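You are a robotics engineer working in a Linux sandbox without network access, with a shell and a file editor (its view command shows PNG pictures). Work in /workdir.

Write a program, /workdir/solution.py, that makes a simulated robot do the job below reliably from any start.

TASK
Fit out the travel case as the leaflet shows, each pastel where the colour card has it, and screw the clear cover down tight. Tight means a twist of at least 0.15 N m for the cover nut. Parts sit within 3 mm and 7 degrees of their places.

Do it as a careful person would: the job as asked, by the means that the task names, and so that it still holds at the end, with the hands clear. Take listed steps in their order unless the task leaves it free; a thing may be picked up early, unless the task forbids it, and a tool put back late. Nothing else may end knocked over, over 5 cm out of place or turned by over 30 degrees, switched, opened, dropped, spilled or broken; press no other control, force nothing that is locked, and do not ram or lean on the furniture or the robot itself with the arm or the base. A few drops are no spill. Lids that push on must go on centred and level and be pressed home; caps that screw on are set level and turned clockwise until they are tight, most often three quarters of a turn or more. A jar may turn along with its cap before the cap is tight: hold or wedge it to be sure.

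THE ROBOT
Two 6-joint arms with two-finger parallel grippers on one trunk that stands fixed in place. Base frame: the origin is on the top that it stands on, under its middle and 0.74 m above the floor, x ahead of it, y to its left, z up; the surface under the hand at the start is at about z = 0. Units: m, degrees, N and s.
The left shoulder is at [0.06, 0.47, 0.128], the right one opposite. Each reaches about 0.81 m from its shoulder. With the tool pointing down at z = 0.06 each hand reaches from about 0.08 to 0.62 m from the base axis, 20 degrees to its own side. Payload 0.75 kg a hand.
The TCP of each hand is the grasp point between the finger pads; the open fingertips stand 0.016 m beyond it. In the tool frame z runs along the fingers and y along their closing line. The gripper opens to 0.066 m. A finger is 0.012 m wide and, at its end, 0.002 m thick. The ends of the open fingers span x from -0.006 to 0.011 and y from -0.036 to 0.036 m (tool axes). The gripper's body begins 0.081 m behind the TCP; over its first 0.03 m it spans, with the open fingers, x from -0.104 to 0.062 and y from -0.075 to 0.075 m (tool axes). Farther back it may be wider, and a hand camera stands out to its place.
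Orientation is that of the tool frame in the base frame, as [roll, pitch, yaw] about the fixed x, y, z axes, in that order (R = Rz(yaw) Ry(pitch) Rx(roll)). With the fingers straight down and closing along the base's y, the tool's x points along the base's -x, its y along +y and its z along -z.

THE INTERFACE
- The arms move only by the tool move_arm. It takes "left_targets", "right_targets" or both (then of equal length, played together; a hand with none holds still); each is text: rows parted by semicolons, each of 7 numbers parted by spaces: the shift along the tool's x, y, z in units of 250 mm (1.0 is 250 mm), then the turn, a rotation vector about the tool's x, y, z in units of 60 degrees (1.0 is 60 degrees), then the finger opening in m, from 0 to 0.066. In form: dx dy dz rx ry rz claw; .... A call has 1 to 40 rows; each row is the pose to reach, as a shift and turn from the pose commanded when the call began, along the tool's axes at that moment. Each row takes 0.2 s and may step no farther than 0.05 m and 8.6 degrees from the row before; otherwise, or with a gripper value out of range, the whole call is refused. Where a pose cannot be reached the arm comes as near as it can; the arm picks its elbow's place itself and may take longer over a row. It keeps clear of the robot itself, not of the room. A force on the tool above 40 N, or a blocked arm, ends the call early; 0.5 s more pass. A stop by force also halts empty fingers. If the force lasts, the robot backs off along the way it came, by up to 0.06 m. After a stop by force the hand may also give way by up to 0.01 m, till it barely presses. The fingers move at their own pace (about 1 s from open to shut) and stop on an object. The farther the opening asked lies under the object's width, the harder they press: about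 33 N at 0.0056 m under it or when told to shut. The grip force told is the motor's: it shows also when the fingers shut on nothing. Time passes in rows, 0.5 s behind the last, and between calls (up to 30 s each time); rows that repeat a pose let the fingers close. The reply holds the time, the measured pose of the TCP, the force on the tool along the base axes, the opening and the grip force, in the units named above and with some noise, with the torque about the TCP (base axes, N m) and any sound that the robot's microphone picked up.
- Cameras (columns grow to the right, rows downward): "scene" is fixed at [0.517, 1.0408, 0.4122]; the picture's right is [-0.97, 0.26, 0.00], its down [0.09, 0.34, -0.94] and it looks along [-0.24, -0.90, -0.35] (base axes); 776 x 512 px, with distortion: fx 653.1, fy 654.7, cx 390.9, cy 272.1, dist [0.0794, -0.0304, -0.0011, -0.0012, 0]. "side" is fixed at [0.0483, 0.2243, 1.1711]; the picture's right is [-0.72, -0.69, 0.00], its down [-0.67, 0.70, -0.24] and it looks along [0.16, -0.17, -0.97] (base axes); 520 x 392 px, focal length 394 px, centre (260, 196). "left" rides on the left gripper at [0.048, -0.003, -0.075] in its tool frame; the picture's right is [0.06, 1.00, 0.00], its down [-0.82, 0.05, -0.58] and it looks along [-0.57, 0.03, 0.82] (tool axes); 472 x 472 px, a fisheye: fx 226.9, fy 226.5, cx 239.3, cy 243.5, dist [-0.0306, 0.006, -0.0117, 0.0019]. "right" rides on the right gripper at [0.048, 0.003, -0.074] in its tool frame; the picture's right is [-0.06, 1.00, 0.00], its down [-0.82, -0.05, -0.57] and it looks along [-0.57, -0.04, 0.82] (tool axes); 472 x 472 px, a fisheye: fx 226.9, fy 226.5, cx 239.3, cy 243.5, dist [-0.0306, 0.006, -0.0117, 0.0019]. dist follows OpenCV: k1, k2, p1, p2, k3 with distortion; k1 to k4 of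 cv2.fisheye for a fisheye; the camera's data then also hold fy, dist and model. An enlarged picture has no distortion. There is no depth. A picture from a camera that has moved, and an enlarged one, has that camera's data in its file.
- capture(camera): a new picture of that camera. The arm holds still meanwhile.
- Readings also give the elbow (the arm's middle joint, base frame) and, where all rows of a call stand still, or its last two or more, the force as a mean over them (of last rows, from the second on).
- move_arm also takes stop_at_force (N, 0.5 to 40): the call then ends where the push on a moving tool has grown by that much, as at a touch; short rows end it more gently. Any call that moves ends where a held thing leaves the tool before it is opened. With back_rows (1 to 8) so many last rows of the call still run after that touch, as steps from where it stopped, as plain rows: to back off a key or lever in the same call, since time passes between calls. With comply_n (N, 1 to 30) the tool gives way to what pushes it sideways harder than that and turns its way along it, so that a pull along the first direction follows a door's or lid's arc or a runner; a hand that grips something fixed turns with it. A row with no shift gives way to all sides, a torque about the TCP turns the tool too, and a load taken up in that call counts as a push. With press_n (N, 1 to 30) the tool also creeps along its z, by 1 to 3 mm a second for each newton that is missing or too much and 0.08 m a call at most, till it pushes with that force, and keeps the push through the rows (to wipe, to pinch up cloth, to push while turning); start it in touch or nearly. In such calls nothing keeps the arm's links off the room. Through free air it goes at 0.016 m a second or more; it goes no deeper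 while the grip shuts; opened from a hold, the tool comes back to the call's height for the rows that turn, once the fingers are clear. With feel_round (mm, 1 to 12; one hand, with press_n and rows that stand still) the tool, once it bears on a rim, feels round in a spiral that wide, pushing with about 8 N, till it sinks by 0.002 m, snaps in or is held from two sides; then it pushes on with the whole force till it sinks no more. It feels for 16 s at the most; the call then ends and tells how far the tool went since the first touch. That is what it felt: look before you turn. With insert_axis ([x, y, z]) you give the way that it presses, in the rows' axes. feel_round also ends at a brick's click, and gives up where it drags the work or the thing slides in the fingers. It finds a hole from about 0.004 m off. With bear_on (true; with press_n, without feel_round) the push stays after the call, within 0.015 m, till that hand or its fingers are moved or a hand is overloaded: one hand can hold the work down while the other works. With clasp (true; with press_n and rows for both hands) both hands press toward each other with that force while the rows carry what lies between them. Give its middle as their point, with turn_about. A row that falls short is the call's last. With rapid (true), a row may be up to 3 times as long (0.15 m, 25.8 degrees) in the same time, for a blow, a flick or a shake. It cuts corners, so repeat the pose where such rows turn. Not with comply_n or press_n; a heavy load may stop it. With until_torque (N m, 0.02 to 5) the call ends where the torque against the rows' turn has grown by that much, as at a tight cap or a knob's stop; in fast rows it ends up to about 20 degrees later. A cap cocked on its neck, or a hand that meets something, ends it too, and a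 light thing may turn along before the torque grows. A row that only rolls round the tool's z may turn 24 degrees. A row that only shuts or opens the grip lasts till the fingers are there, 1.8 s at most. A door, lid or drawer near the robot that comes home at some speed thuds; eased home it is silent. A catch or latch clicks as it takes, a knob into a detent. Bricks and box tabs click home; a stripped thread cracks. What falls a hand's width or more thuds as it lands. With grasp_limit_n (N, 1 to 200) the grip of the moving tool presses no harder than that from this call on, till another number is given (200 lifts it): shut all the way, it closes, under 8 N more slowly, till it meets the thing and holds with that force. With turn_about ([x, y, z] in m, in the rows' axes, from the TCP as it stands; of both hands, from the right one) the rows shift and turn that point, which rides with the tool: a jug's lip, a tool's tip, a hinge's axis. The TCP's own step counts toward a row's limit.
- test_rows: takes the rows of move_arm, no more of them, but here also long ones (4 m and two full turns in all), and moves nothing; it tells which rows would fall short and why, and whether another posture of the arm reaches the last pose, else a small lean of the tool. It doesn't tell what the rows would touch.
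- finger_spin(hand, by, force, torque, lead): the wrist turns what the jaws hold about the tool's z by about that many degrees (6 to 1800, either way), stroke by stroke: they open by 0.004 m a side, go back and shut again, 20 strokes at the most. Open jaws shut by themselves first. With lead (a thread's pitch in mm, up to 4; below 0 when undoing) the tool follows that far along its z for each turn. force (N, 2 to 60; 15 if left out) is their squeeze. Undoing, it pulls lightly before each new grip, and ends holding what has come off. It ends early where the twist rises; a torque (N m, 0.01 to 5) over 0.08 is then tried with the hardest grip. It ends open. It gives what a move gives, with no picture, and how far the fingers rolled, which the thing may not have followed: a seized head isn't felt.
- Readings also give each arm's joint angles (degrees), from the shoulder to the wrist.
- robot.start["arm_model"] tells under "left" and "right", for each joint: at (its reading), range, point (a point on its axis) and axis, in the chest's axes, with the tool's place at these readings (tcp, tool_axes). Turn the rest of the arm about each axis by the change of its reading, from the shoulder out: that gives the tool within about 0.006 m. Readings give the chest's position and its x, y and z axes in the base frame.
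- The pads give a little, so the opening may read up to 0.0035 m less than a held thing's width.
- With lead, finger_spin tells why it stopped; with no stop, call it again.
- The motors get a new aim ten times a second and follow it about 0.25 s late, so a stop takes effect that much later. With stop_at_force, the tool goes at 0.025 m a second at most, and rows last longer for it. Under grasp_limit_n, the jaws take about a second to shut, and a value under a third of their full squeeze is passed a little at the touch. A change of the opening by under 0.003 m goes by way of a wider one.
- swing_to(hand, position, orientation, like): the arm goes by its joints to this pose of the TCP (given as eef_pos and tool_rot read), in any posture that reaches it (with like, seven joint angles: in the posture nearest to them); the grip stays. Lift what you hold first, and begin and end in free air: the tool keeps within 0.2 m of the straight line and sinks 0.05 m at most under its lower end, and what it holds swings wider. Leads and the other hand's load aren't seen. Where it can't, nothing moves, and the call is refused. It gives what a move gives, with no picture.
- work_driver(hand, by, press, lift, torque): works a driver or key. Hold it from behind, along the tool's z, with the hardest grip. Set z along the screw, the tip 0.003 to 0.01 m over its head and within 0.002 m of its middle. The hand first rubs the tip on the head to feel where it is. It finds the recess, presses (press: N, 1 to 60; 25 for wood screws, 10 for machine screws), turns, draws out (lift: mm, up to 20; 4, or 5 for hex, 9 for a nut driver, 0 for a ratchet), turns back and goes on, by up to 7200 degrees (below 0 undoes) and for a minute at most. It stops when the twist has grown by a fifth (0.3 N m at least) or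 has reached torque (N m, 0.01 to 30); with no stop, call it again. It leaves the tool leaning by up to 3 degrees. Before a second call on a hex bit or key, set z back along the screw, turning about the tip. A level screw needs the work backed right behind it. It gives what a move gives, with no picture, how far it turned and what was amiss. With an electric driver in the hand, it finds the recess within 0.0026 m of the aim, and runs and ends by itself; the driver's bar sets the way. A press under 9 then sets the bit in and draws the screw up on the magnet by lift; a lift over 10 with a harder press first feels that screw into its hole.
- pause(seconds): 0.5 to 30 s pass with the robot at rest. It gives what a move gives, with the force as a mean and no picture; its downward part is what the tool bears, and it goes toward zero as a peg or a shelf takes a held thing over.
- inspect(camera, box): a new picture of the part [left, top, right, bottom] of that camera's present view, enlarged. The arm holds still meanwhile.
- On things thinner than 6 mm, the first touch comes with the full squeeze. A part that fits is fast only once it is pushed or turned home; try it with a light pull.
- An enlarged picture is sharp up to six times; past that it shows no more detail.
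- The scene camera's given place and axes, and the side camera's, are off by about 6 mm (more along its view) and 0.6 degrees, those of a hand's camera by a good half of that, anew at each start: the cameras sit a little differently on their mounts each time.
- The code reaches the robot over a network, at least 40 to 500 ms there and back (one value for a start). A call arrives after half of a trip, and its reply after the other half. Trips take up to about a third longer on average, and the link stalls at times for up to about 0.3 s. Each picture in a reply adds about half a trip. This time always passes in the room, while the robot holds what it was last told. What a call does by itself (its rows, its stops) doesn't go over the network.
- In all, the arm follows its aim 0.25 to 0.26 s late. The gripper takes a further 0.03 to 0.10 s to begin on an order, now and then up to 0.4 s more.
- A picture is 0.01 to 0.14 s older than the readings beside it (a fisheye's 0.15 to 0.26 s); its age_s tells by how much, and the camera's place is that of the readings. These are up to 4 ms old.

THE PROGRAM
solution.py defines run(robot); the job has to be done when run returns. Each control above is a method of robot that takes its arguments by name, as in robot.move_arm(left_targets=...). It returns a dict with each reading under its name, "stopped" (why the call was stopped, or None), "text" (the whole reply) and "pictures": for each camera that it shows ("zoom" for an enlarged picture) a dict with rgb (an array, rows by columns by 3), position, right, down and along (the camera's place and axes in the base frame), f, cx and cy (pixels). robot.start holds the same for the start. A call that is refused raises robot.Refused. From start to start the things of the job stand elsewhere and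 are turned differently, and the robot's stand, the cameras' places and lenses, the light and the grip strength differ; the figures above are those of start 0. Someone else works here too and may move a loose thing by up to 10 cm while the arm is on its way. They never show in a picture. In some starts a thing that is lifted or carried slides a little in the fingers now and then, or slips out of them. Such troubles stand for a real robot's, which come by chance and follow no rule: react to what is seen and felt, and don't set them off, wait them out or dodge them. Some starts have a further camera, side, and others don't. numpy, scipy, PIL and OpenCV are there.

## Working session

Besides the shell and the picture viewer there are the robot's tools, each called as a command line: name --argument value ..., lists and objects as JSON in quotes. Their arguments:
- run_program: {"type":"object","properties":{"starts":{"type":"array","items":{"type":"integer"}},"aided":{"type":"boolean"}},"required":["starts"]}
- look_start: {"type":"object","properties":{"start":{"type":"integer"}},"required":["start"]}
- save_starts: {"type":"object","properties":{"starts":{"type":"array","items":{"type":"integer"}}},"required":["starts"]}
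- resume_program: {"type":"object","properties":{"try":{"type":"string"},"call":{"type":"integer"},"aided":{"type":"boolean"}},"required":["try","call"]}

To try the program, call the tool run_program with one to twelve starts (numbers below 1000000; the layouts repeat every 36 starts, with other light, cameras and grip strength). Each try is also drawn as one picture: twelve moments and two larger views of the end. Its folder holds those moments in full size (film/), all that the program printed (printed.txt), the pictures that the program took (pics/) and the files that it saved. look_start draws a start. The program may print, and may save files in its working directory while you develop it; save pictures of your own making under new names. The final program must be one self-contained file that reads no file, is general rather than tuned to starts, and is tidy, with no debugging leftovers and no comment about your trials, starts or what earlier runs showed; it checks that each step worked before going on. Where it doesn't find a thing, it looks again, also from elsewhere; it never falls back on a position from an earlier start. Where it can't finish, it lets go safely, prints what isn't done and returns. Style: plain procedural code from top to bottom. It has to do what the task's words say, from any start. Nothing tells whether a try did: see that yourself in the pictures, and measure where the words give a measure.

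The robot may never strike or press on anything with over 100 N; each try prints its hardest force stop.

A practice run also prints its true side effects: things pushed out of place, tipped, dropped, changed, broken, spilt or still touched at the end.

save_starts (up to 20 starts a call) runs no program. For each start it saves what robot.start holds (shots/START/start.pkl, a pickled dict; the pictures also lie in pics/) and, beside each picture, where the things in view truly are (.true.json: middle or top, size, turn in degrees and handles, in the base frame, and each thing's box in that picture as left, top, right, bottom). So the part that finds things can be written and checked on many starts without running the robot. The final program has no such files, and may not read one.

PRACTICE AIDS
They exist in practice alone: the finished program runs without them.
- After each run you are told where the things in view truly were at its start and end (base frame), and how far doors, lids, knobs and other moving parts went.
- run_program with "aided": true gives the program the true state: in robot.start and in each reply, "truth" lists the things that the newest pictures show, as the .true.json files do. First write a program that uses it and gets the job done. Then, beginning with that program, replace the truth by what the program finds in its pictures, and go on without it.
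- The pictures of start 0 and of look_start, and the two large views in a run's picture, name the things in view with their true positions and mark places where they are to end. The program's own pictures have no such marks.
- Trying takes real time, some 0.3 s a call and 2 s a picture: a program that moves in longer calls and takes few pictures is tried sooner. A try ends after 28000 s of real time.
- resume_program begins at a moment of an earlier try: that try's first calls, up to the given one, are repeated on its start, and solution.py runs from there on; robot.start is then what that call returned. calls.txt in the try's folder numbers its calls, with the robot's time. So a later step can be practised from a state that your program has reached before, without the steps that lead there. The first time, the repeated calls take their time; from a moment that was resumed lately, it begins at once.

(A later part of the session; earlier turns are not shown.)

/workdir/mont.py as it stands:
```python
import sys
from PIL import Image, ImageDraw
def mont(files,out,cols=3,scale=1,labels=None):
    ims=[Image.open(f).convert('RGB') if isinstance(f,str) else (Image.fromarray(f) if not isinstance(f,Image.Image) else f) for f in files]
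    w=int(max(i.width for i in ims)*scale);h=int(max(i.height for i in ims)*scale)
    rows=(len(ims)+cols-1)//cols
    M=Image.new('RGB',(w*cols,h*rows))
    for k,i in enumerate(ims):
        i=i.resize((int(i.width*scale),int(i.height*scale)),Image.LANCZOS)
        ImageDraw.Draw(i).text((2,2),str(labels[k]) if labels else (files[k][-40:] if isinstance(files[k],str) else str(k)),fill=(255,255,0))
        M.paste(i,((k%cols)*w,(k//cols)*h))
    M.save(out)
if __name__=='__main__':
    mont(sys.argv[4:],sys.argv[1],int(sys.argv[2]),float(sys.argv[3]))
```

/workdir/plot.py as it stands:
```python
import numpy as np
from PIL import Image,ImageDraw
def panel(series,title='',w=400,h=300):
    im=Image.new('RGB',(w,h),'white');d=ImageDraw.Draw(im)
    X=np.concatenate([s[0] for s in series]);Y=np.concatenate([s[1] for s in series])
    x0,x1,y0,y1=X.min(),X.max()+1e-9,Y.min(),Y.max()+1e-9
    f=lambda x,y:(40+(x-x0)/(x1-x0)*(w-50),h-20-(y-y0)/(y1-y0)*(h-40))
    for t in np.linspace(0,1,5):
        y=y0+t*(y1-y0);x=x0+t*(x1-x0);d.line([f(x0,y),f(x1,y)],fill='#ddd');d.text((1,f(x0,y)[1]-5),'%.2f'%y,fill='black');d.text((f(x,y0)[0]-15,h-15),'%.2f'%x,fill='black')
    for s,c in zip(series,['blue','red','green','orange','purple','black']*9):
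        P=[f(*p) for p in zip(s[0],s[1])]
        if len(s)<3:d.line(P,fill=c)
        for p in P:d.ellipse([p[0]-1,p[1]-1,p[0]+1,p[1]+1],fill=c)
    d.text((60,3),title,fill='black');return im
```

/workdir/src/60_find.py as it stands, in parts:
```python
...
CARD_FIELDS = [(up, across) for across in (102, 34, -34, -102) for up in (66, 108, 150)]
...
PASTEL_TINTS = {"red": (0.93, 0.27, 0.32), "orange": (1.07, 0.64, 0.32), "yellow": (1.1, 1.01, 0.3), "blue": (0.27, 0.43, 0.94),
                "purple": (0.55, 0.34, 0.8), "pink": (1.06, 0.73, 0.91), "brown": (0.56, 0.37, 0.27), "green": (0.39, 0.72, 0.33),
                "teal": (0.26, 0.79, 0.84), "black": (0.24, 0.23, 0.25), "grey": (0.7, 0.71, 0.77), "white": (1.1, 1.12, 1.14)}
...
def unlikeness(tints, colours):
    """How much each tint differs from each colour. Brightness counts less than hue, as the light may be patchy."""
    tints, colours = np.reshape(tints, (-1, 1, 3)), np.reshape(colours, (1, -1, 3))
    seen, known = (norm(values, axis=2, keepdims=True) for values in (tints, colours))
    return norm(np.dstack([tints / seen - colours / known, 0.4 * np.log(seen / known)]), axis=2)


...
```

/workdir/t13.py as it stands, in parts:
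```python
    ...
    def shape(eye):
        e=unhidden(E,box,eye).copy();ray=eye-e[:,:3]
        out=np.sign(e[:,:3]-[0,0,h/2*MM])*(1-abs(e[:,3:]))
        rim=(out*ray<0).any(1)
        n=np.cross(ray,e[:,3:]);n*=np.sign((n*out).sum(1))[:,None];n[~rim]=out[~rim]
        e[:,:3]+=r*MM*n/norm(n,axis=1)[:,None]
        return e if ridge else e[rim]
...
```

View /workdir/o.png

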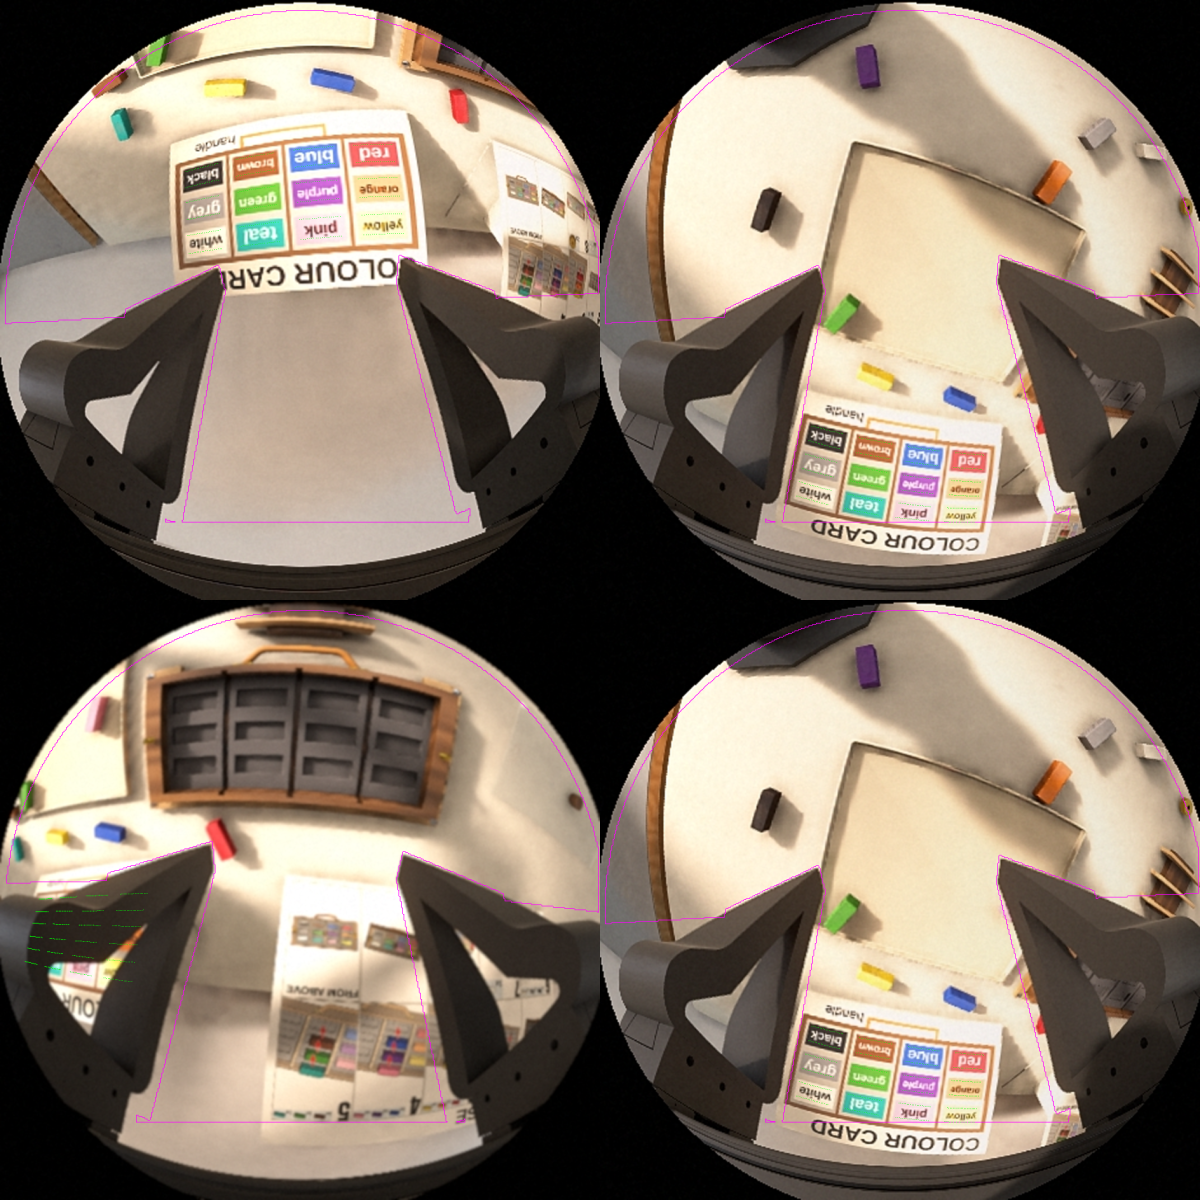

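```bash
cd /workdir && for s in 27373 23075 25210; do echo == $s; grep "line up\|LEFT\|TROUBLE\|PLAN" runs/041_start$s/dbg.txt | awk '/PLAN/{p=$0;n=0;b=""} /line up/{n++} {b=b"\n"$0} n>1{print b;b=""}' | grep . | cut -c1-90; done
```

```text
== 27373
92 PLAN divider 2 0.9 inf
109 line up [-2.23 -1.28 38.34  0.25 -0.21  0.47]
122 LEFT divider 14.1
134 line up [-2.68 -0.06 39.95  0.29  7.01  0.07]
142 line up [-3.77 -1.7  39.62  0.52  0.6   0.32]
156 LEFT divider 9.8
170 line up [ 9.41 -0.56 38.53  0.37 10.73  0.59]
178 line up [-15.93  -1.81  39.25   0.37   0.76  -0.06]
192 LEFT divider 10.1
206 line up [ -2.68  -0.39  32.83   0.36 -19.5   -0.11]
206 TROUBLE the divider does not go home
250 PLAN divider 2 0.9 inf
267 line up [-0.76 -1.34 38.26  0.24 -0.47  0.71]
278 LEFT divider 17.1
289 line up [-2.63 -0.22 40.35  0.19  3.93  0.21]
297 line up [-2.33 -0.72 39.97  0.1   0.42  0.04]
311 LEFT divider 10.9
325 line up [-4.79 -0.9  39.3   0.24  9.61  0.7 ]
333 line up [-2.2   0.94 38.06  0.55  0.58  0.07]
349 LEFT divider -0.0
751 PLAN pastel 3 of bay 3 2.7 inf
764 line up [-3.2  -4.36 20.71  0.97 -3.78  0.27]
767 line up [ 1.2   2.92 26.36  0.22  0.28 -0.23]
778 LEFT pastel 0.2
== 23075
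47 PLAN divider 1 0.9 inf
65 line up [-0.61 -0.5  35.7   0.34 -0.14 -0.02]
77 LEFT divider 16.6
88 line up [-2.12  0.17 38.27  0.26  4.38  0.45]
96 line up [-2.37 -1.64 37.52  0.11  0.44  0.47]
109 LEFT divider 11.5
122 line up [-3.44 -0.76 38.7   0.17  9.31  0.4 ]
130 line up [-1.28  0.32 38.    0.21  0.56  0.03]
144 LEFT divider 19.0
154 line up [-2.2   0.06 38.92  0.17  1.64  0.04]
167 LEFT divider 5.7
173 TROUBLE not seated
173 PLAN divider 1 0.6 inf
199 line up [-2.57  1.22 36.56  0.32  0.17 -0.08]
213 LEFT divider 10.8
227 line up [-3.53  0.01 38.49 -0.01  9.27  0.02]
235 line up [-1.69 -0.83 37.5   0.19  0.52  0.27]
250 LEFT divider 8.2
265 line up [-2.92 -0.23 39.53  0.06  7.69 -0.1 ]
273 line up [10.14 -0.2  38.96  0.28  0.22 -0.03]
285 LEFT divider 14.7
297 line up [-12.26  -0.13  36.89   0.13  -0.88   0.4 ]
313 LEFT divider 7.3
320 TROUBLE not seated
== 25210
166 PLAN divider 3 0.6 inf
192 line up [ 1.7   0.35 40.41  0.21 -1.56  0.38]
208 LEFT divider 9.9
222 line up [-5.95  1.13 29.5   0.77  1.19  0.45]
237 LEFT divider 10.8
251 line up [ 5.   -2.05 43.17 -0.53 -8.87 -0.57]
259 line up [ 0.4   1.83 37.42  0.39  0.23 -0.03]
277 LEFT divider -0.1
```

View /workdir/o.png

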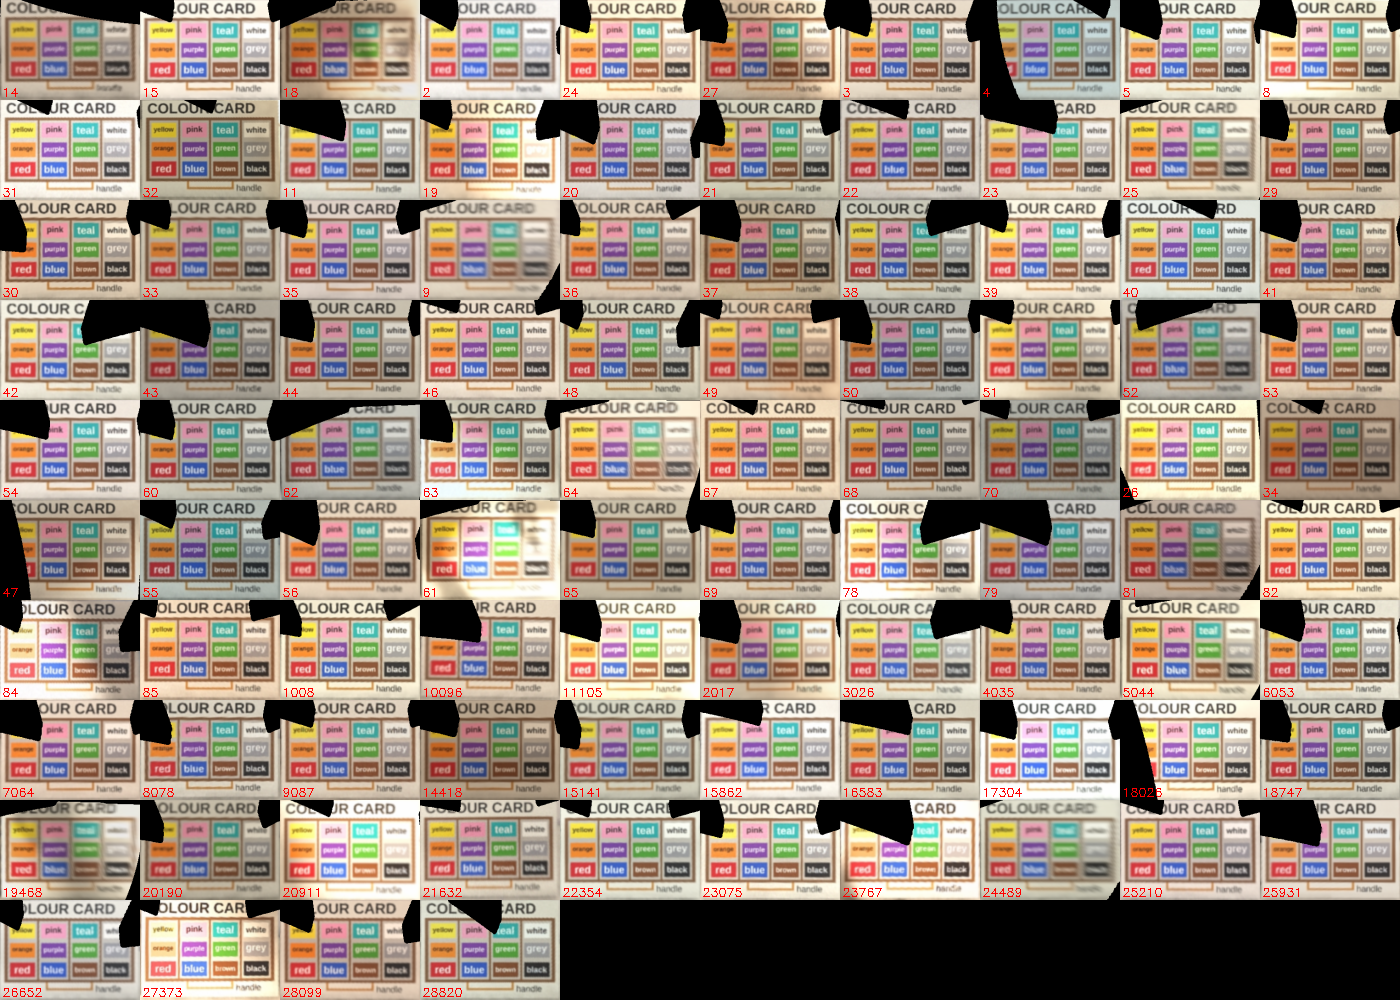

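```bash
cd /workdir && cat > t53.py <<'E'
from lib import *
D={**pickle.load(open('cards0.pkl','rb')),**pickle.load(open('cards1.pkl','rb'))}
D={int(k.split('start')[1]):v for k,v in sorted(D.items())};out={}
for s,(I,S,P) in D.items():
    S=np.unpackbits(S,axis=2)[:,:,:I.shape[2]];C=[]
    for up,a in CARD_FIELDS:
        r=up+np.array([-11,-10,10,11]);c=slice(152+a-22,152+a+23)
        C.append([(np.median(im[r,c][m[r,c]>0],0),np.percentile(im[9:33,c][m[9:33,c]>0],80,axis=0)) for im,m in zip(I,S) if m[r,c].mean()>.3 and m[9:33,c].mean()>.2])
    out[s]=C,P
pickle.dump(out,open('cardc.pkl','wb'))
E
python t53.py; cat > t54.py <<'E'
from lib import *
D=pickle.load(open('cardc.pkl','rb'));TT=np.array(list(PASTEL_TINTS.values()))
X={s:np.array([np.median([a/b for a,b in f],0) for f in C]) for s,(C,P) in D.items() if all(C)}
def margin(c):
    base=np.trace(c);m=9
    for k in range(12):
        d=c.copy();d[k,k]=99;m=min(m,d[linear_sum_assignment(d)].sum()-base)
    return m
if __name__=='__main__':
  print(len(X));print(np.c_[np.median(list(X.values()),0),X[27373],TT])
  def ranked(x): return np.take_along_axis(np.sort(TT,0),x.argsort(0).argsort(0),0)
  def power(x): return x**(np.log(TT/1.12).mean(0)/np.log(x).mean(0))*1.12
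  for name,f in (('cur',lambda x:unlikeness(x,TT)**2),('rank',lambda x:unlikeness(ranked(x),TT)**2),('power',lambda x:unlikeness(power(x),TT)**2),('both',lambda x:unlikeness((ranked(x)+x)/2,TT)**2)):
    M={s:margin(f(x)) for s,x in X.items()};print(name,[(s,round(float(M[s]),3)) for s in sorted(M,key=M.get)[:6]],np.median(list(M.values())),np.sort([np.diag(f(x)).max()**.5 for x in X.values()])[-4:])
E
python t54.py
```

```text
94
[[0.88 0.29 0.32 0.97 0.43 0.43 0.93 0.27 0.32]
 [1.03 0.63 0.29 1.   0.88 0.64 1.07 0.64 0.32]
 [1.05 0.99 0.34 1.   0.99 0.84 1.1  1.01 0.3 ]
 [0.32 0.47 0.94 0.43 0.58 0.96 0.27 0.43 0.94]
 [0.55 0.36 0.8  0.78 0.41 0.85 0.55 0.34 0.8 ]
 [1.04 0.75 0.93 1.   0.92 0.94 1.06 0.73 0.91]
 [0.59 0.4  0.3  0.79 0.45 0.26 0.56 0.37 0.27]
 [0.42 0.74 0.36 0.51 0.8  0.3  0.39 0.72 0.33]
 [0.31 0.82 0.86 0.3  0.82 0.74 0.26 0.79 0.84]
 [0.28 0.27 0.28 0.26 0.23 0.22 0.24 0.23 0.25]
 [0.74 0.74 0.79 0.75 0.66 0.66 0.7  0.71 0.77]
 [1.1  1.13 1.17 0.97 0.92 0.86 1.1  1.12 1.14]]
cur [(27373, -0.029), (20911, 0.006), (61, 0.007), (19, 0.01), (84, 0.01), (23767, 0.02)] 0.05370770060681056 [0.22 0.24 0.34 0.35]
rank [(18, -0.051), (27373, -0.05), (61, -0.007), (19468, 0.009), (47, 0.026), (84, 0.027)] 0.06057719793277477 [0.18 0.24 0.32 0.38]
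power [(27373, -0.025), (61, 0.009), (20911, 0.012), (19, 0.013), (84, 0.015), (18, 0.025)] 0.06859928843222464 [0.21 0.21 0.32 0.32]
both [(27373, -0.018), (18, -0.014), (61, 0.015), (84, 0.019), (19, 0.022), (20911, 0.028)] 0.05790753334580716 [0.16 0.18 0.31 0.33]
```

```bash
cd /workdir && cat > t55.py <<'E'
from t54 import *
Y={s:np.array([P[k][0] for k in range(12)]) for s,(C,P) in D.items() if len(P)==12}
def plain(x,T,wb):
    x=x[:,None];a,b=norm(x,axis=2,keepdims=True),norm(T[None],axis=2,keepdims=True)
    return norm(np.dstack([x/a-T/b,wb*np.log(a/b)]),axis=2)
def washed(g,k,l0):
    c=TT*g;w=np.clip(k*(c@[.3,.6,.1]-l0),0,.8)[:,None];return c/np.maximum(c.max(1,keepdims=True),1)*(1-w)+w
def make(wb,k,l0,p,G=(1.2,1.4,1.6)):
    W=[washed(g,k,l0) for g in G]
    return lambda x: np.min([plain(x,TT,wb)]+[np.hypot(plain(x,T,wb),p*(g-1)) for g,T in zip(G,W)],0)
def rep(name,f,pw=2):
    for Z in (X,Y):
        M={s:margin(f(x)**pw) for s,x in Z.items()};print(name,[(s,round(float(M[s]),3)) for s in sorted(M,key=M.get)[:5]],round(np.median(list(M.values())),3),np.sort([np.diag(f(x)).max() for x in Z.values()])[-3:])
if __name__=='__main__':
    for s in (61,84,19,20911): print(s,X[s][[1,2,5,6,10,11]].ravel())
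    rep('cur',lambda x:plain(x,TT,.4))
    for a in ((.4,1,.6,.1),(.4,1,.6,0),(.3,1,.6,.1),(.4,.8,.5,.1),(.4,1.2,.7,.1),(.4,1,.6,.2)): rep(a,make(*a))
E
python t55.py
```

```text
61 [0.89 0.44 0.19 0.91 0.75 0.22 1.   0.77 0.87 0.87 0.51 0.31 0.99 0.93 0.86 1.   1.   1.  ]
84 [0.99 0.9  0.66 0.99 0.99 0.85 0.99 0.83 0.9  0.62 0.36 0.26 0.66 0.67 0.73 1.05 1.06 1.08]
19 [1.03 0.58 0.23 1.05 0.94 0.26 1.02 0.73 0.91 0.73 0.41 0.26 0.98 0.9  0.82 1.   1.   1.  ]
20911 [1.02 0.75 0.47 1.03 1.11 0.69 1.   0.91 0.97 0.79 0.5  0.3  0.93 0.87 0.82 1.   1.   1.02]
cur [(27373, -0.029), (20911, 0.006), (61, 0.007), (19, 0.01), (84, 0.01)] 0.054 [0.24 0.34 0.35]
cur [(63, 0.028), (11105, 0.029), (27373, 0.036), (84, 0.037), (20911, 0.04)] 0.057 [0.15 0.2  0.21]
(0.4, 1, 0.6, 0.1) [(61, -0.001), (19, -0.001), (20911, -0.001), (27373, 0.001), (18, 0.002)] 0.019 [0.15 0.15 0.17]
(0.4, 1, 0.6, 0.1) [(11105, 0.005), (63, 0.006), (84, 0.009), (43, 0.009), (27, 0.011)] 0.021 [0.11 0.13 0.15]
(0.4, 1, 0.6, 0) [(20911, -0.001), (19, -0.001), (61, -0.001), (27373, 0.0), (18, 0.0)] 0.016 [0.15 0.15 0.17]
(0.4, 1, 0.6, 0) [(11105, 0.004), (63, 0.005), (84, 0.007), (43, 0.007), (27, 0.009)] 0.018 [0.11 0.13 0.15]
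(0.3, 1, 0.6, 0.1) [(19, -0.002), (61, -0.002), (20911, -0.001), (18, -0.0), (27373, 0.001)] 0.012 [0.15 0.15 0.15]
(0.3, 1, 0.6, 0.1) [(11105, 0.003), (63, 0.004), (43, 0.005), (84, 0.006), (27, 0.008)] 0.013 [0.11 0.12 0.15]
(0.4, 0.8, 0.5, 0.1) [(61, -0.001), (20911, -0.001), (19, -0.001), (27373, 0.001), (18, 0.002)] 0.018 [0.15 0.15 0.17]
(0.4, 0.8, 0.5, 0.1) [(11105, 0.005), (63, 0.006), (84, 0.009), (43, 0.009), (27, 0.011)] 0.021 [0.11 0.13 0.14]
(0.4, 1.2, 0.7, 0.1) [(61, -0.002), (19, -0.002), (20911, -0.001), (27373, 0.001), (18, 0.002)] 0.019 [0.16 0.16 0.19]
(0.4, 1.2, 0.7, 0.1) [(11105, 0.005), (63, 0.007), (84, 0.009), (43, 0.009), (27, 0.011)] 0.021 [0.11 0.13 0.15]
(0.4, 1, 0.6, 0.2) [(20911, -0.001), (61, -0.001), (19, -0.001), (27373, 0.001), (18, 0.002)] 0.024 [0.16 0.16 0.17]
(0.4, 1, 0.6, 0.2) [(11105, 0.006), (63, 0.007), (84, 0.012), (43, 0.014), (27, 0.016)] 0.026 [0.11 0.13 0.15]
```

```bash
cd /workdir && ls && wc -l src/*.py && cat src/60_find.py
```

```text
CL.pkl
CO.pkl
DV.pkl
FI.pkl
PV.pkl
SV.pkl
TR.pkl
TV.pkl
TW.pkl
V3.pkl
W.pkl
WW.pkl
build.sh
cands0.pkl
cands1.pkl
cardc.pkl
cards0.pkl
cards1.pkl
cl.py
dev.py
devlib.py
e1.py
e2.py
e40.py
e41.py
ed.py
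exp.py
exp2.py
exp3.py
exp4.py
exp5.py
exphead.py
fing.py
held.pkl
heldR.npy
heldR2.npy
keys.py
kin.py
lib.py
lw.py
mont.py
mounts.pkl
o.png
o2.png
old
pics
plot.py
replay.py
runs
sd.sh
sf.py
shots
solution.py
src
start0
sum.sh
t1.py
t10.py
t11.py
t12.py
t13.py
t14.py
t15.py
t16.py
t17.py
t18.py
t19.py
t2.py
t20.py
t21.py
t22.py
t23.py
t24.py
t25.py
t26.py
t27.py
t28.py
t29.py
t3.py
t30.py
t31.py
t32.py
t33.py
t34.py
t35.py
t36.py
t37.py
t38.py
t39.py
t4.py
t40.py
t41.py
t42.py
t43.py
t44.py
t45.py
t46.py
t47.py
t48.py
t49.py
t5.py
t50.py
t51.py
t52.py
t53.py
t54.py
t55.py
t6.py
t7.py
t8.py
tr.py
v
vis0.py
   28 src/00_head.py
   57 src/10_geometry.py
   51 src/20_arm.py
  181 src/30_motion.py
  140 src/40_vision.py
  117 src/50_shapes.py
   93 src/55_calibration.py
  267 src/60_find.py
  169 src/70_plan.py
   97 src/75_survey.py
  254 src/80_handle.py
  117 src/90_job.py
 1571 total
# ---------------------------------------------------------------- finding the things

CELL = 2 * MM
TABLE_X, TABLE_Y = np.arange(-0.07, 0.7, CELL), np.arange(-0.575, 0.69, CELL)
CARD, LEAFLET = (0.303, 0.216), (0.426, 0.303)
CARD_FIELDS = [(up, across) for across in (102, 34, -34, -102) for up in (66, 108, 150)]
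KNOB_TINT, NUT_TINT = (0.55, 0.42, 0.33), (1, 0.85, 0.3)
PASTEL_TINTS = {"red": (0.93, 0.27, 0.32), "orange": (1.07, 0.64, 0.32), "yellow": (1.1, 1.01, 0.3), "blue": (0.27, 0.43, 0.94),
                "purple": (0.55, 0.34, 0.8), "pink": (1.06, 0.73, 0.91), "brown": (0.56, 0.37, 0.27), "green": (0.39, 0.72, 0.33),
                "teal": (0.26, 0.79, 0.84), "black": (0.24, 0.23, 0.25), "grey": (0.7, 0.71, 0.77), "white": (1.1, 1.12, 1.14)}


def grid(xs, ys, z=0.0):
    return np.stack(np.broadcast_arrays(xs[:, None], ys[None], z), -1)


def edge_map(views, z):
    """The edges that the views show at this height over the table, as products xx, 2 xy and yy of a capped gradient."""
    total, weights = 0, 1e-3
    for view in views:
        image, seen = from_above(view, TABLE_X, TABLE_Y, z)
        along_x, along_y = np.gradient(np.log(image + 40), axis=(0, 1))
        xx, xy, yy = ((a * b).sum(2) for a, b in ((along_x, along_x), (along_x, along_y), (along_y, along_y)))
        eye = view["camera"][:3, 3]
        weight = seen * (eye[2] / ((TABLE_X[:, None] - eye[0]) ** 2 + (TABLE_Y - eye[1]) ** 2 + eye[2] ** 2)) ** 4
        total, weights = total + np.dstack([xx, 2 * xy, yy]) * (weight / (xx + yy + 0.028 ** 2))[..., None], weights + weight
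    return np.float32(total / weights[..., None])


def edge_along(edges, start, end):
    """For each cell of an edge map, how well an edge runs along the line between these offsets from it."""
    points = line_edges(start, end, 100)
    span = int(max(norm(start), norm(end)) / CELL) + 2
    x, y = (np.maximum(1 - abs(points[:, [axis]] / CELL - np.arange(-span, span + 1)), 0) for axis in (0, 1))
    cos, sin = points[0, 3:5]
    return cv2.filter2D(edges @ np.float32([sin * sin - 0.3, -sin * cos, cos * cos - 0.3]), -1, np.float32(x.T @ y / 70))


def outline(kind):
    """The lines around a thing's top, which is a rectangle or else a circle."""
    x, y, _ = SIZE[kind] / 2
    rectangle = np.array([[x, y, 0], [0, y, 0], [-x, y, 0], [-x, -y, 0], [0, -y, 0], [x, -y, 0]])
    corners = ring_edges(1.04 * x, 0, 8)[:, :3] if x == y else rectangle
    return np.stack([corners, np.roll(corners, 1, 0)], 1)


def matches(edges, usable, lines, degrees, most):
    """The poses, at any of these turns, at which all the lines lie on edges, with their scores and the best first."""
    scores = np.array([np.mean([np.log(np.maximum(edge_along(edges, *line), 0) + 0.1) for line in apply(turn("z", yaw * DEG), lines)], 0)
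                       for yaw in degrees])
    best = np.exp(scores.max(0)) * usable
    rows, columns = np.nonzero((best == ndimage.maximum_filter(best, 11)) & (best > 0.2))
    order = np.argsort(-best[rows, columns])[:most]
    return [(best[i, j], flat(TABLE_X[i], TABLE_Y[j], 0, degrees[scores[:, i, j].argmax()] * DEG))
            for i, j in zip(rows[order], columns[order])]


def nearest_views(views, pose, count):
    """The nearest views that show all around the pose."""
    points = apply(pose, ring_edges(15 * MM, 10 * MM, 8)[:, :3])
    showing = [view for view in views if (sample(view["free"], project(view, points)) > 2).all()]
    return sorted(showing, key=lambda view: norm(eye_in(view, pose)))[:count]


def tint(view, pose, kind):
    """The colour of a thing's top as a share of that of the table around it."""
    length, width, height = SIZE[kind]
    top = ring_edges(1, height, 16)[:, :3] * [0.33 * length, 0.28 * width, 1]
    rings = [ring_edges(1, 0, 40)[:, :3] * (SIZE[kind] / 2 + gap) for gap in (0.022, 0.03, 0.04)]
    around = project(view, apply(pose, np.concatenate(rings)))
    ground = sample(view["image"], around)[sample(view["free"], around) > 2]
    return np.median(sample(view["image"], project(view, apply(pose, top))), 0) / np.percentile(ground, 65, axis=0)


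def contrast(view, pose, kind):
    """How well the outline of a thing's top parts one even colour from others, from -1 to 1."""
    points = np.concatenate([line_edges(*line, 8)[:, :3] for line in outline(kind)]) + SIZE[kind] * [0, 0, 1]
    rims = [apply(pose, points * (1 + [gap, gap, 0] / SIZE[kind])) for gap in (-4 * MM, 4 * MM)]
    inner, outer = (np.log(sample(view["image"], project(view, rim)) + 10) for rim in rims)
    within, beyond = (norm(colours - np.median(inner, 0), axis=1) for colours in (inner, outer))
    return np.mean((beyond - within) / (beyond + within + 0.05))


def unlikeness(tints, colours):
    """How much each tint differs from each colour. Brightness counts less than hue, as the light may be patchy."""
    tints, colours = np.reshape(tints, (-1, 1, 3)), np.reshape(colours, (1, -1, 3))
    seen, known = (norm(values, axis=2, keepdims=True) for values in (tints, colours))
    return norm(np.dstack([tints / seen - colours / known, 0.4 * np.log(seen / known)]), axis=2)


def outside(pose, half, points):
    """How far points lie outside a box about this pose; negative within."""
    excess = abs(apply(inv(pose), points)) - half
    return norm(np.maximum(excess, 0), axis=-1) + np.minimum(excess.max(-1), 0)


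def board_prints(views, pose, ups, acrosses):
    """What each view shows on a grid in the plane of a board, and where it shows that well."""
    points = apply(pose, grid(ups, acrosses))
    images, seen = [], []
    for view in views:
        pixels, ray = project(view, points), view["camera"][:3, 3] - points
        images.append(sample(view["image"], pixels))
        seen.append((sample(view["free"], pixels) > 3) & (ray @ pose[:3, 2] > 0.5 * norm(ray, axis=2)))
    return np.array(images), np.float32(seen)


def find_board(views, y, width, height):
    """The leaning board near y, as the plane on which the views agree about the print. Its pose is at the middle of
    its foot, with x up the board and z out of its face."""
    step = 3 * MM

    def plane(values):
        return flat(values[0] / 100, y, 0, values[1] * 5 * DEG) @ turn("y", -60 * DEG)

    def agreement(values, blur, reach):
        images, seen = board_prints(views, plane(values), np.arange(0.02, height, step), np.arange(-reach, reach, step))
        fine, coarse = (ndimage.gaussian_filter(np.log(images[..., 2] + 20) * seen, (0, size, size))
                        / (ndimage.gaussian_filter(seen, (0, size, size)) + 1e-6) for size in (blur, 3 * blur))
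        detail = (fine - coarse) * seen
        return detail.sum(0) ** 2 - (detail ** 2).sum(0), (detail ** 2).sum(0), seen.sum(0)

    def cost(values, blur):
        shared, energy, count = agreement(values, blur, 0.45 * width)
        return -shared.sum() / ((energy * (count - 1)).sum() + 1e-6)

    views = sorted(views, key=lambda view: abs(view["camera"][1, 3] - y) + 0.3 * abs(view["camera"][1, 2]))[:5]
    values = min(itertools.product(np.arange(44, 66, 1.5), range(-4, 5, 2)), key=lambda values: cost(values, 2))
    for blur in (2, 0.7):
        simplex = values + np.eye(3, 2) * blur / 2
        values = minimize(cost, values, (blur,), "Nelder-Mead", options={"initial_simplex": simplex, "xatol": 0.05, "fatol": 1}).x
    shared, _, count = agreement(values, 0.7, width)
    printed = np.clip(np.maximum(shared / (count * (count - 1) + 1e-6), 0).mean(0), 0, 0.003)
    window = np.convolve(np.ones(round((width - 0.02) / step)), np.ones(5))
    dbg("board", values, cost(values, 0.7))  #D
    return plane(values) @ shift(y=np.convolve(printed, window, "same").argmax() * step - width)


def sharpness(views, edges, pose):
    """How strong the pictures' edges are where these edges lie."""
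    gradient = np.concatenate([edge_profiles(view, edges, pose, 1)[0] for view in views])
    return np.minimum(norm(gradient, axis=2).max(1), 40).sum() / (len(gradient) + 100)


def find_boards(views):
    """The colour card and the leaflet, each as its pose, width and height."""
    card = find_board(views, -0.15, *CARD)
    fields = [(up - 16, up + 16, across - 28, across + 28) for up, across in CARD_FIELDS] + [(38, 177.5, -141.7, 141.7)]
    edges = np.concatenate([box_edges(boxes_mm((*field, -0.1, 0, 1)), 12 * MM) for field in fields])
    facing = facing_views(views, card)[:4]
    fits = [fit_pose(facing, lambda eye: edges, card @ shift(y=y), spread([3, 10, 3], [1.5, 0.3, 1]), (14, 5))
            for y in np.arange(-115, 116, 23) * MM]
    fit = max(fits, key=lambda fit: sharpness(facing, edges, fit["pose"]))
    dbg("card shares", np.array([fit["share"] for fit in fits]))  #D
    dbg_fit("card", facing_views(views, card)[:1], lambda eye: edges, fit, card)  #D
    views = [masked(view, [apply(fit["pose"], edges[:, :3] * [1.25, 1.1, 1])]) for view in views]
    return [(fit["pose"], *CARD), (find_board(views, 0.3, *LEAFLET), *LEAFLET)]


def facing_views(views, card):
    """The views in the order of how well they show the card."""
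    ups, acrosses = np.linspace(0.04, 0.18, 9), np.linspace(-0.14, 0.14, 15)
    return sorted(views, key=lambda view: -board_prints([view], card, ups, acrosses)[1].mean() / norm(eye_in(view, card)) ** 0.3)


def read_card(views, card):
    """The pastel's tint that each field of the card stands for."""
    colours, tints = [], list(PASTEL_TINTS.values())
    for up, across in CARD_FIELDS:
        acrosses = np.linspace(across - 22, across + 22, 20) * MM
        images, seen = board_prints(views, card, (up + np.array([-11, -10, 10, 11])) * MM, acrosses)
        paper, clear = board_prints(views, card, np.linspace(9, 32, 8) * MM, acrosses)
        shares = [np.median(image[part > 0], 0) / np.percentile(white[rest > 0], 80, axis=0)
                  for image, part, white, rest in zip(images, seen, paper, clear) if part.mean() > 0.3 and rest.mean() > 0.2]
        if not shares:
            raise Trouble("the colour card can't be read")
        colours.append(np.median(shares, 0))
    unlike = unlikeness(colours, tints)
    fields, chosen = linear_sum_assignment(unlike ** 2)
    dbg("CARD", unlike[fields, chosen], chosen)  #D
    if unlike[fields, chosen].max() > 0.35:
        raise Trouble("the card's colours are unclear")
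    return [tints[k] for k in chosen]


def open_table(world, margin):
    """Which cells of the table lie so far from the fixtures."""
    points = grid(TABLE_X, TABLE_Y)
    fixtures = [(world["case"], (0.082, 0.161, 1)), (world["case"] @ shift(-0.08), (0.008, 0.036, 1))]
    fixtures += [(flat(*pose[:2, 3], 0, yaw_of(pose)) @ shift(0.2), (0.2, width / 2, 1)) for pose, width, _ in world["boards"]]
    fixtures += [(world["rack"], (0.035, 0.044, 1))] if "rack" in world else []
    fixtures += [(shift(*arm["shoulder"]) @ shift(-0.1), (0.17, 0.085, 1)) for arm in world["arms"]]
    return np.all([outside(pose, half, points) > margin for pose, half in fixtures], 0) & (norm(points, axis=-1) > 0.055)


def fit_boxes(views, boxes, found):
    """The best fit of a body on the table, from any of these matches."""
    edges, doubt = box_edges(boxes, 4 * MM), spread([6, 6, 0.2], [0.05, 0.05, 3])
    fits = [fit_pose(nearest_views(views, pose, 4), lambda eye: unhidden(edges, boxes, eye), pose, doubt, (9, 3))
            for _, pose in found if nearest_views(views, pose, 1)]
    dbg("boxes", [round(float(fit["share"]), 2) for fit in fits])  #D
    if not fits:
        raise Trouble("the rack or the tray is not in sight")
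    return level(max(fits, key=lambda fit: fit["share"])["pose"], 0)


def find_rack(world, views):
    """The rack, by the tops of its three dividers."""
    lines = np.concatenate([outline("divider") + [0, y, 0] for y in ROW_X])
    poses = matches(edge_map(views, 26 * MM), open_table(world, 35 * MM), lines, range(0, 180, 6), 2)
    return fit_boxes(views, np.r_[solid("rack"), boxes_mm(*[(-63, 63, y - 2.5, y + 2.5, 4, 26.6, 2) for y in ROW_X / MM])], poses)


def find_tray(world, views):
    return fit_boxes(views, TRAY_BOXES, matches(edge_map(views, 11 * MM), open_table(world, 0.1), outline("tray"), range(-20, 21, 2), 2))


def cover_around(views, knob):
    """The cover's pose about its knob: the turn at which its outline is a step to a darker tint."""
    outline = box_edges(solid("cover"), 4 * MM)
    outline = outline[outline[:, 2] < MM, :3]
    outward = np.sign(outline) * (abs(outline) > SIZE["cover"] / 2) * 3 * MM
    poses = [flat(*knob[:3, 3], yaw) for yaw in np.arange(0, 180, 0.5) * DEG]
    score = 0
    for view in views:
        pixels = [project(view, np.array([apply(pose, outline + side * outward + [0, 0, 1.5 * MM]) for pose in poses])) for side in (1, -1)]
        seen = np.all([sample(view["free"], part) > 2 for part in pixels], 0)
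        outer, inner = (np.log(sample(view["image"], part)[..., 0] + 5) for part in pixels)
        score = score + (seen * np.interp(outer - inner, (-0.3, -0.06, 0.06, 0.2, 0.4), (0, -1, 1, 1, 0))).sum(1)
    dbg("cover score", round(score.max()), round(np.roll(score, -score.argmax())[40:-40].max()))  #D
    return poses[score.argmax()]


def in_case(world, pose):
    return outside(world["case"], (0.069, 0.148, 1), pose[:3, 3]) < 0


def floor_under(world, pose):
    return TRAY_FLOOR if outside(world["tray"], SIZE["tray"] * [0.5, 0.5, 9], pose[:3, 3]) < 0 else 0.0


def recognise(views, kind, expected, doubt):
    """What the views show of a thing of this kind near the pose: its pose, its colour and the evidence for it.
    As its top may glint, the view that shows it best counts."""
    fit = fit_pose(views, SHAPE[kind], expected, doubt, (8, 3))
    thing = {"kind": kind, "pose": fit["pose"], "evidence": -1}
    for view in views if len(views) == 1 and fit["count"] > 20 else nearest_views(views, fit["pose"], 2):
        colour = tint(view, fit["pose"], MARK[kind])
        unlike = {"pastel": unlikeness(colour, [*PASTEL_TINTS.values()]).min(), "cover": unlikeness(colour, KNOB_TINT).min(),
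                  "nut": norm(colour / colour[0] - NUT_TINT), "divider": 0}[kind]
        distinct = contrast(view, fit["pose"], MARK[kind]) + min(0.5 * norm(colour - 1) - 0.3, 0)
        evidence = fit["share"] + distinct - 2 * max(unlike - 0.17, 0)
        if evidence > thing["evidence"]:
            thing.update(colour=colour, evidence=evidence)
    return thing


def find_loose(world, views, kind):
    """All that looks like a thing of this kind on the open table."""
    mark = MARK[kind]
    degrees = range(0, 180, 12) if kind == "pastel" else [0]
    found = []
    for score, pose in matches(edge_map(views, SIZE[mark][2] + MM), open_table(world, 6 * MM), outline(mark), degrees, 20):
        if score > 0.5 and nearest_views(views, pose, 1):
            thing = recognise(nearest_views(views, pose, 2), kind, level(pose, floor_under(world, pose)), spread([3, 3, 1], [0.1, 0.1, 8]))
            found.append({**thing, "evidence": thing["evidence"] + 2 * (score - 0.7)})
    return [thing for thing in found if thing["evidence"] > 0.5]
```

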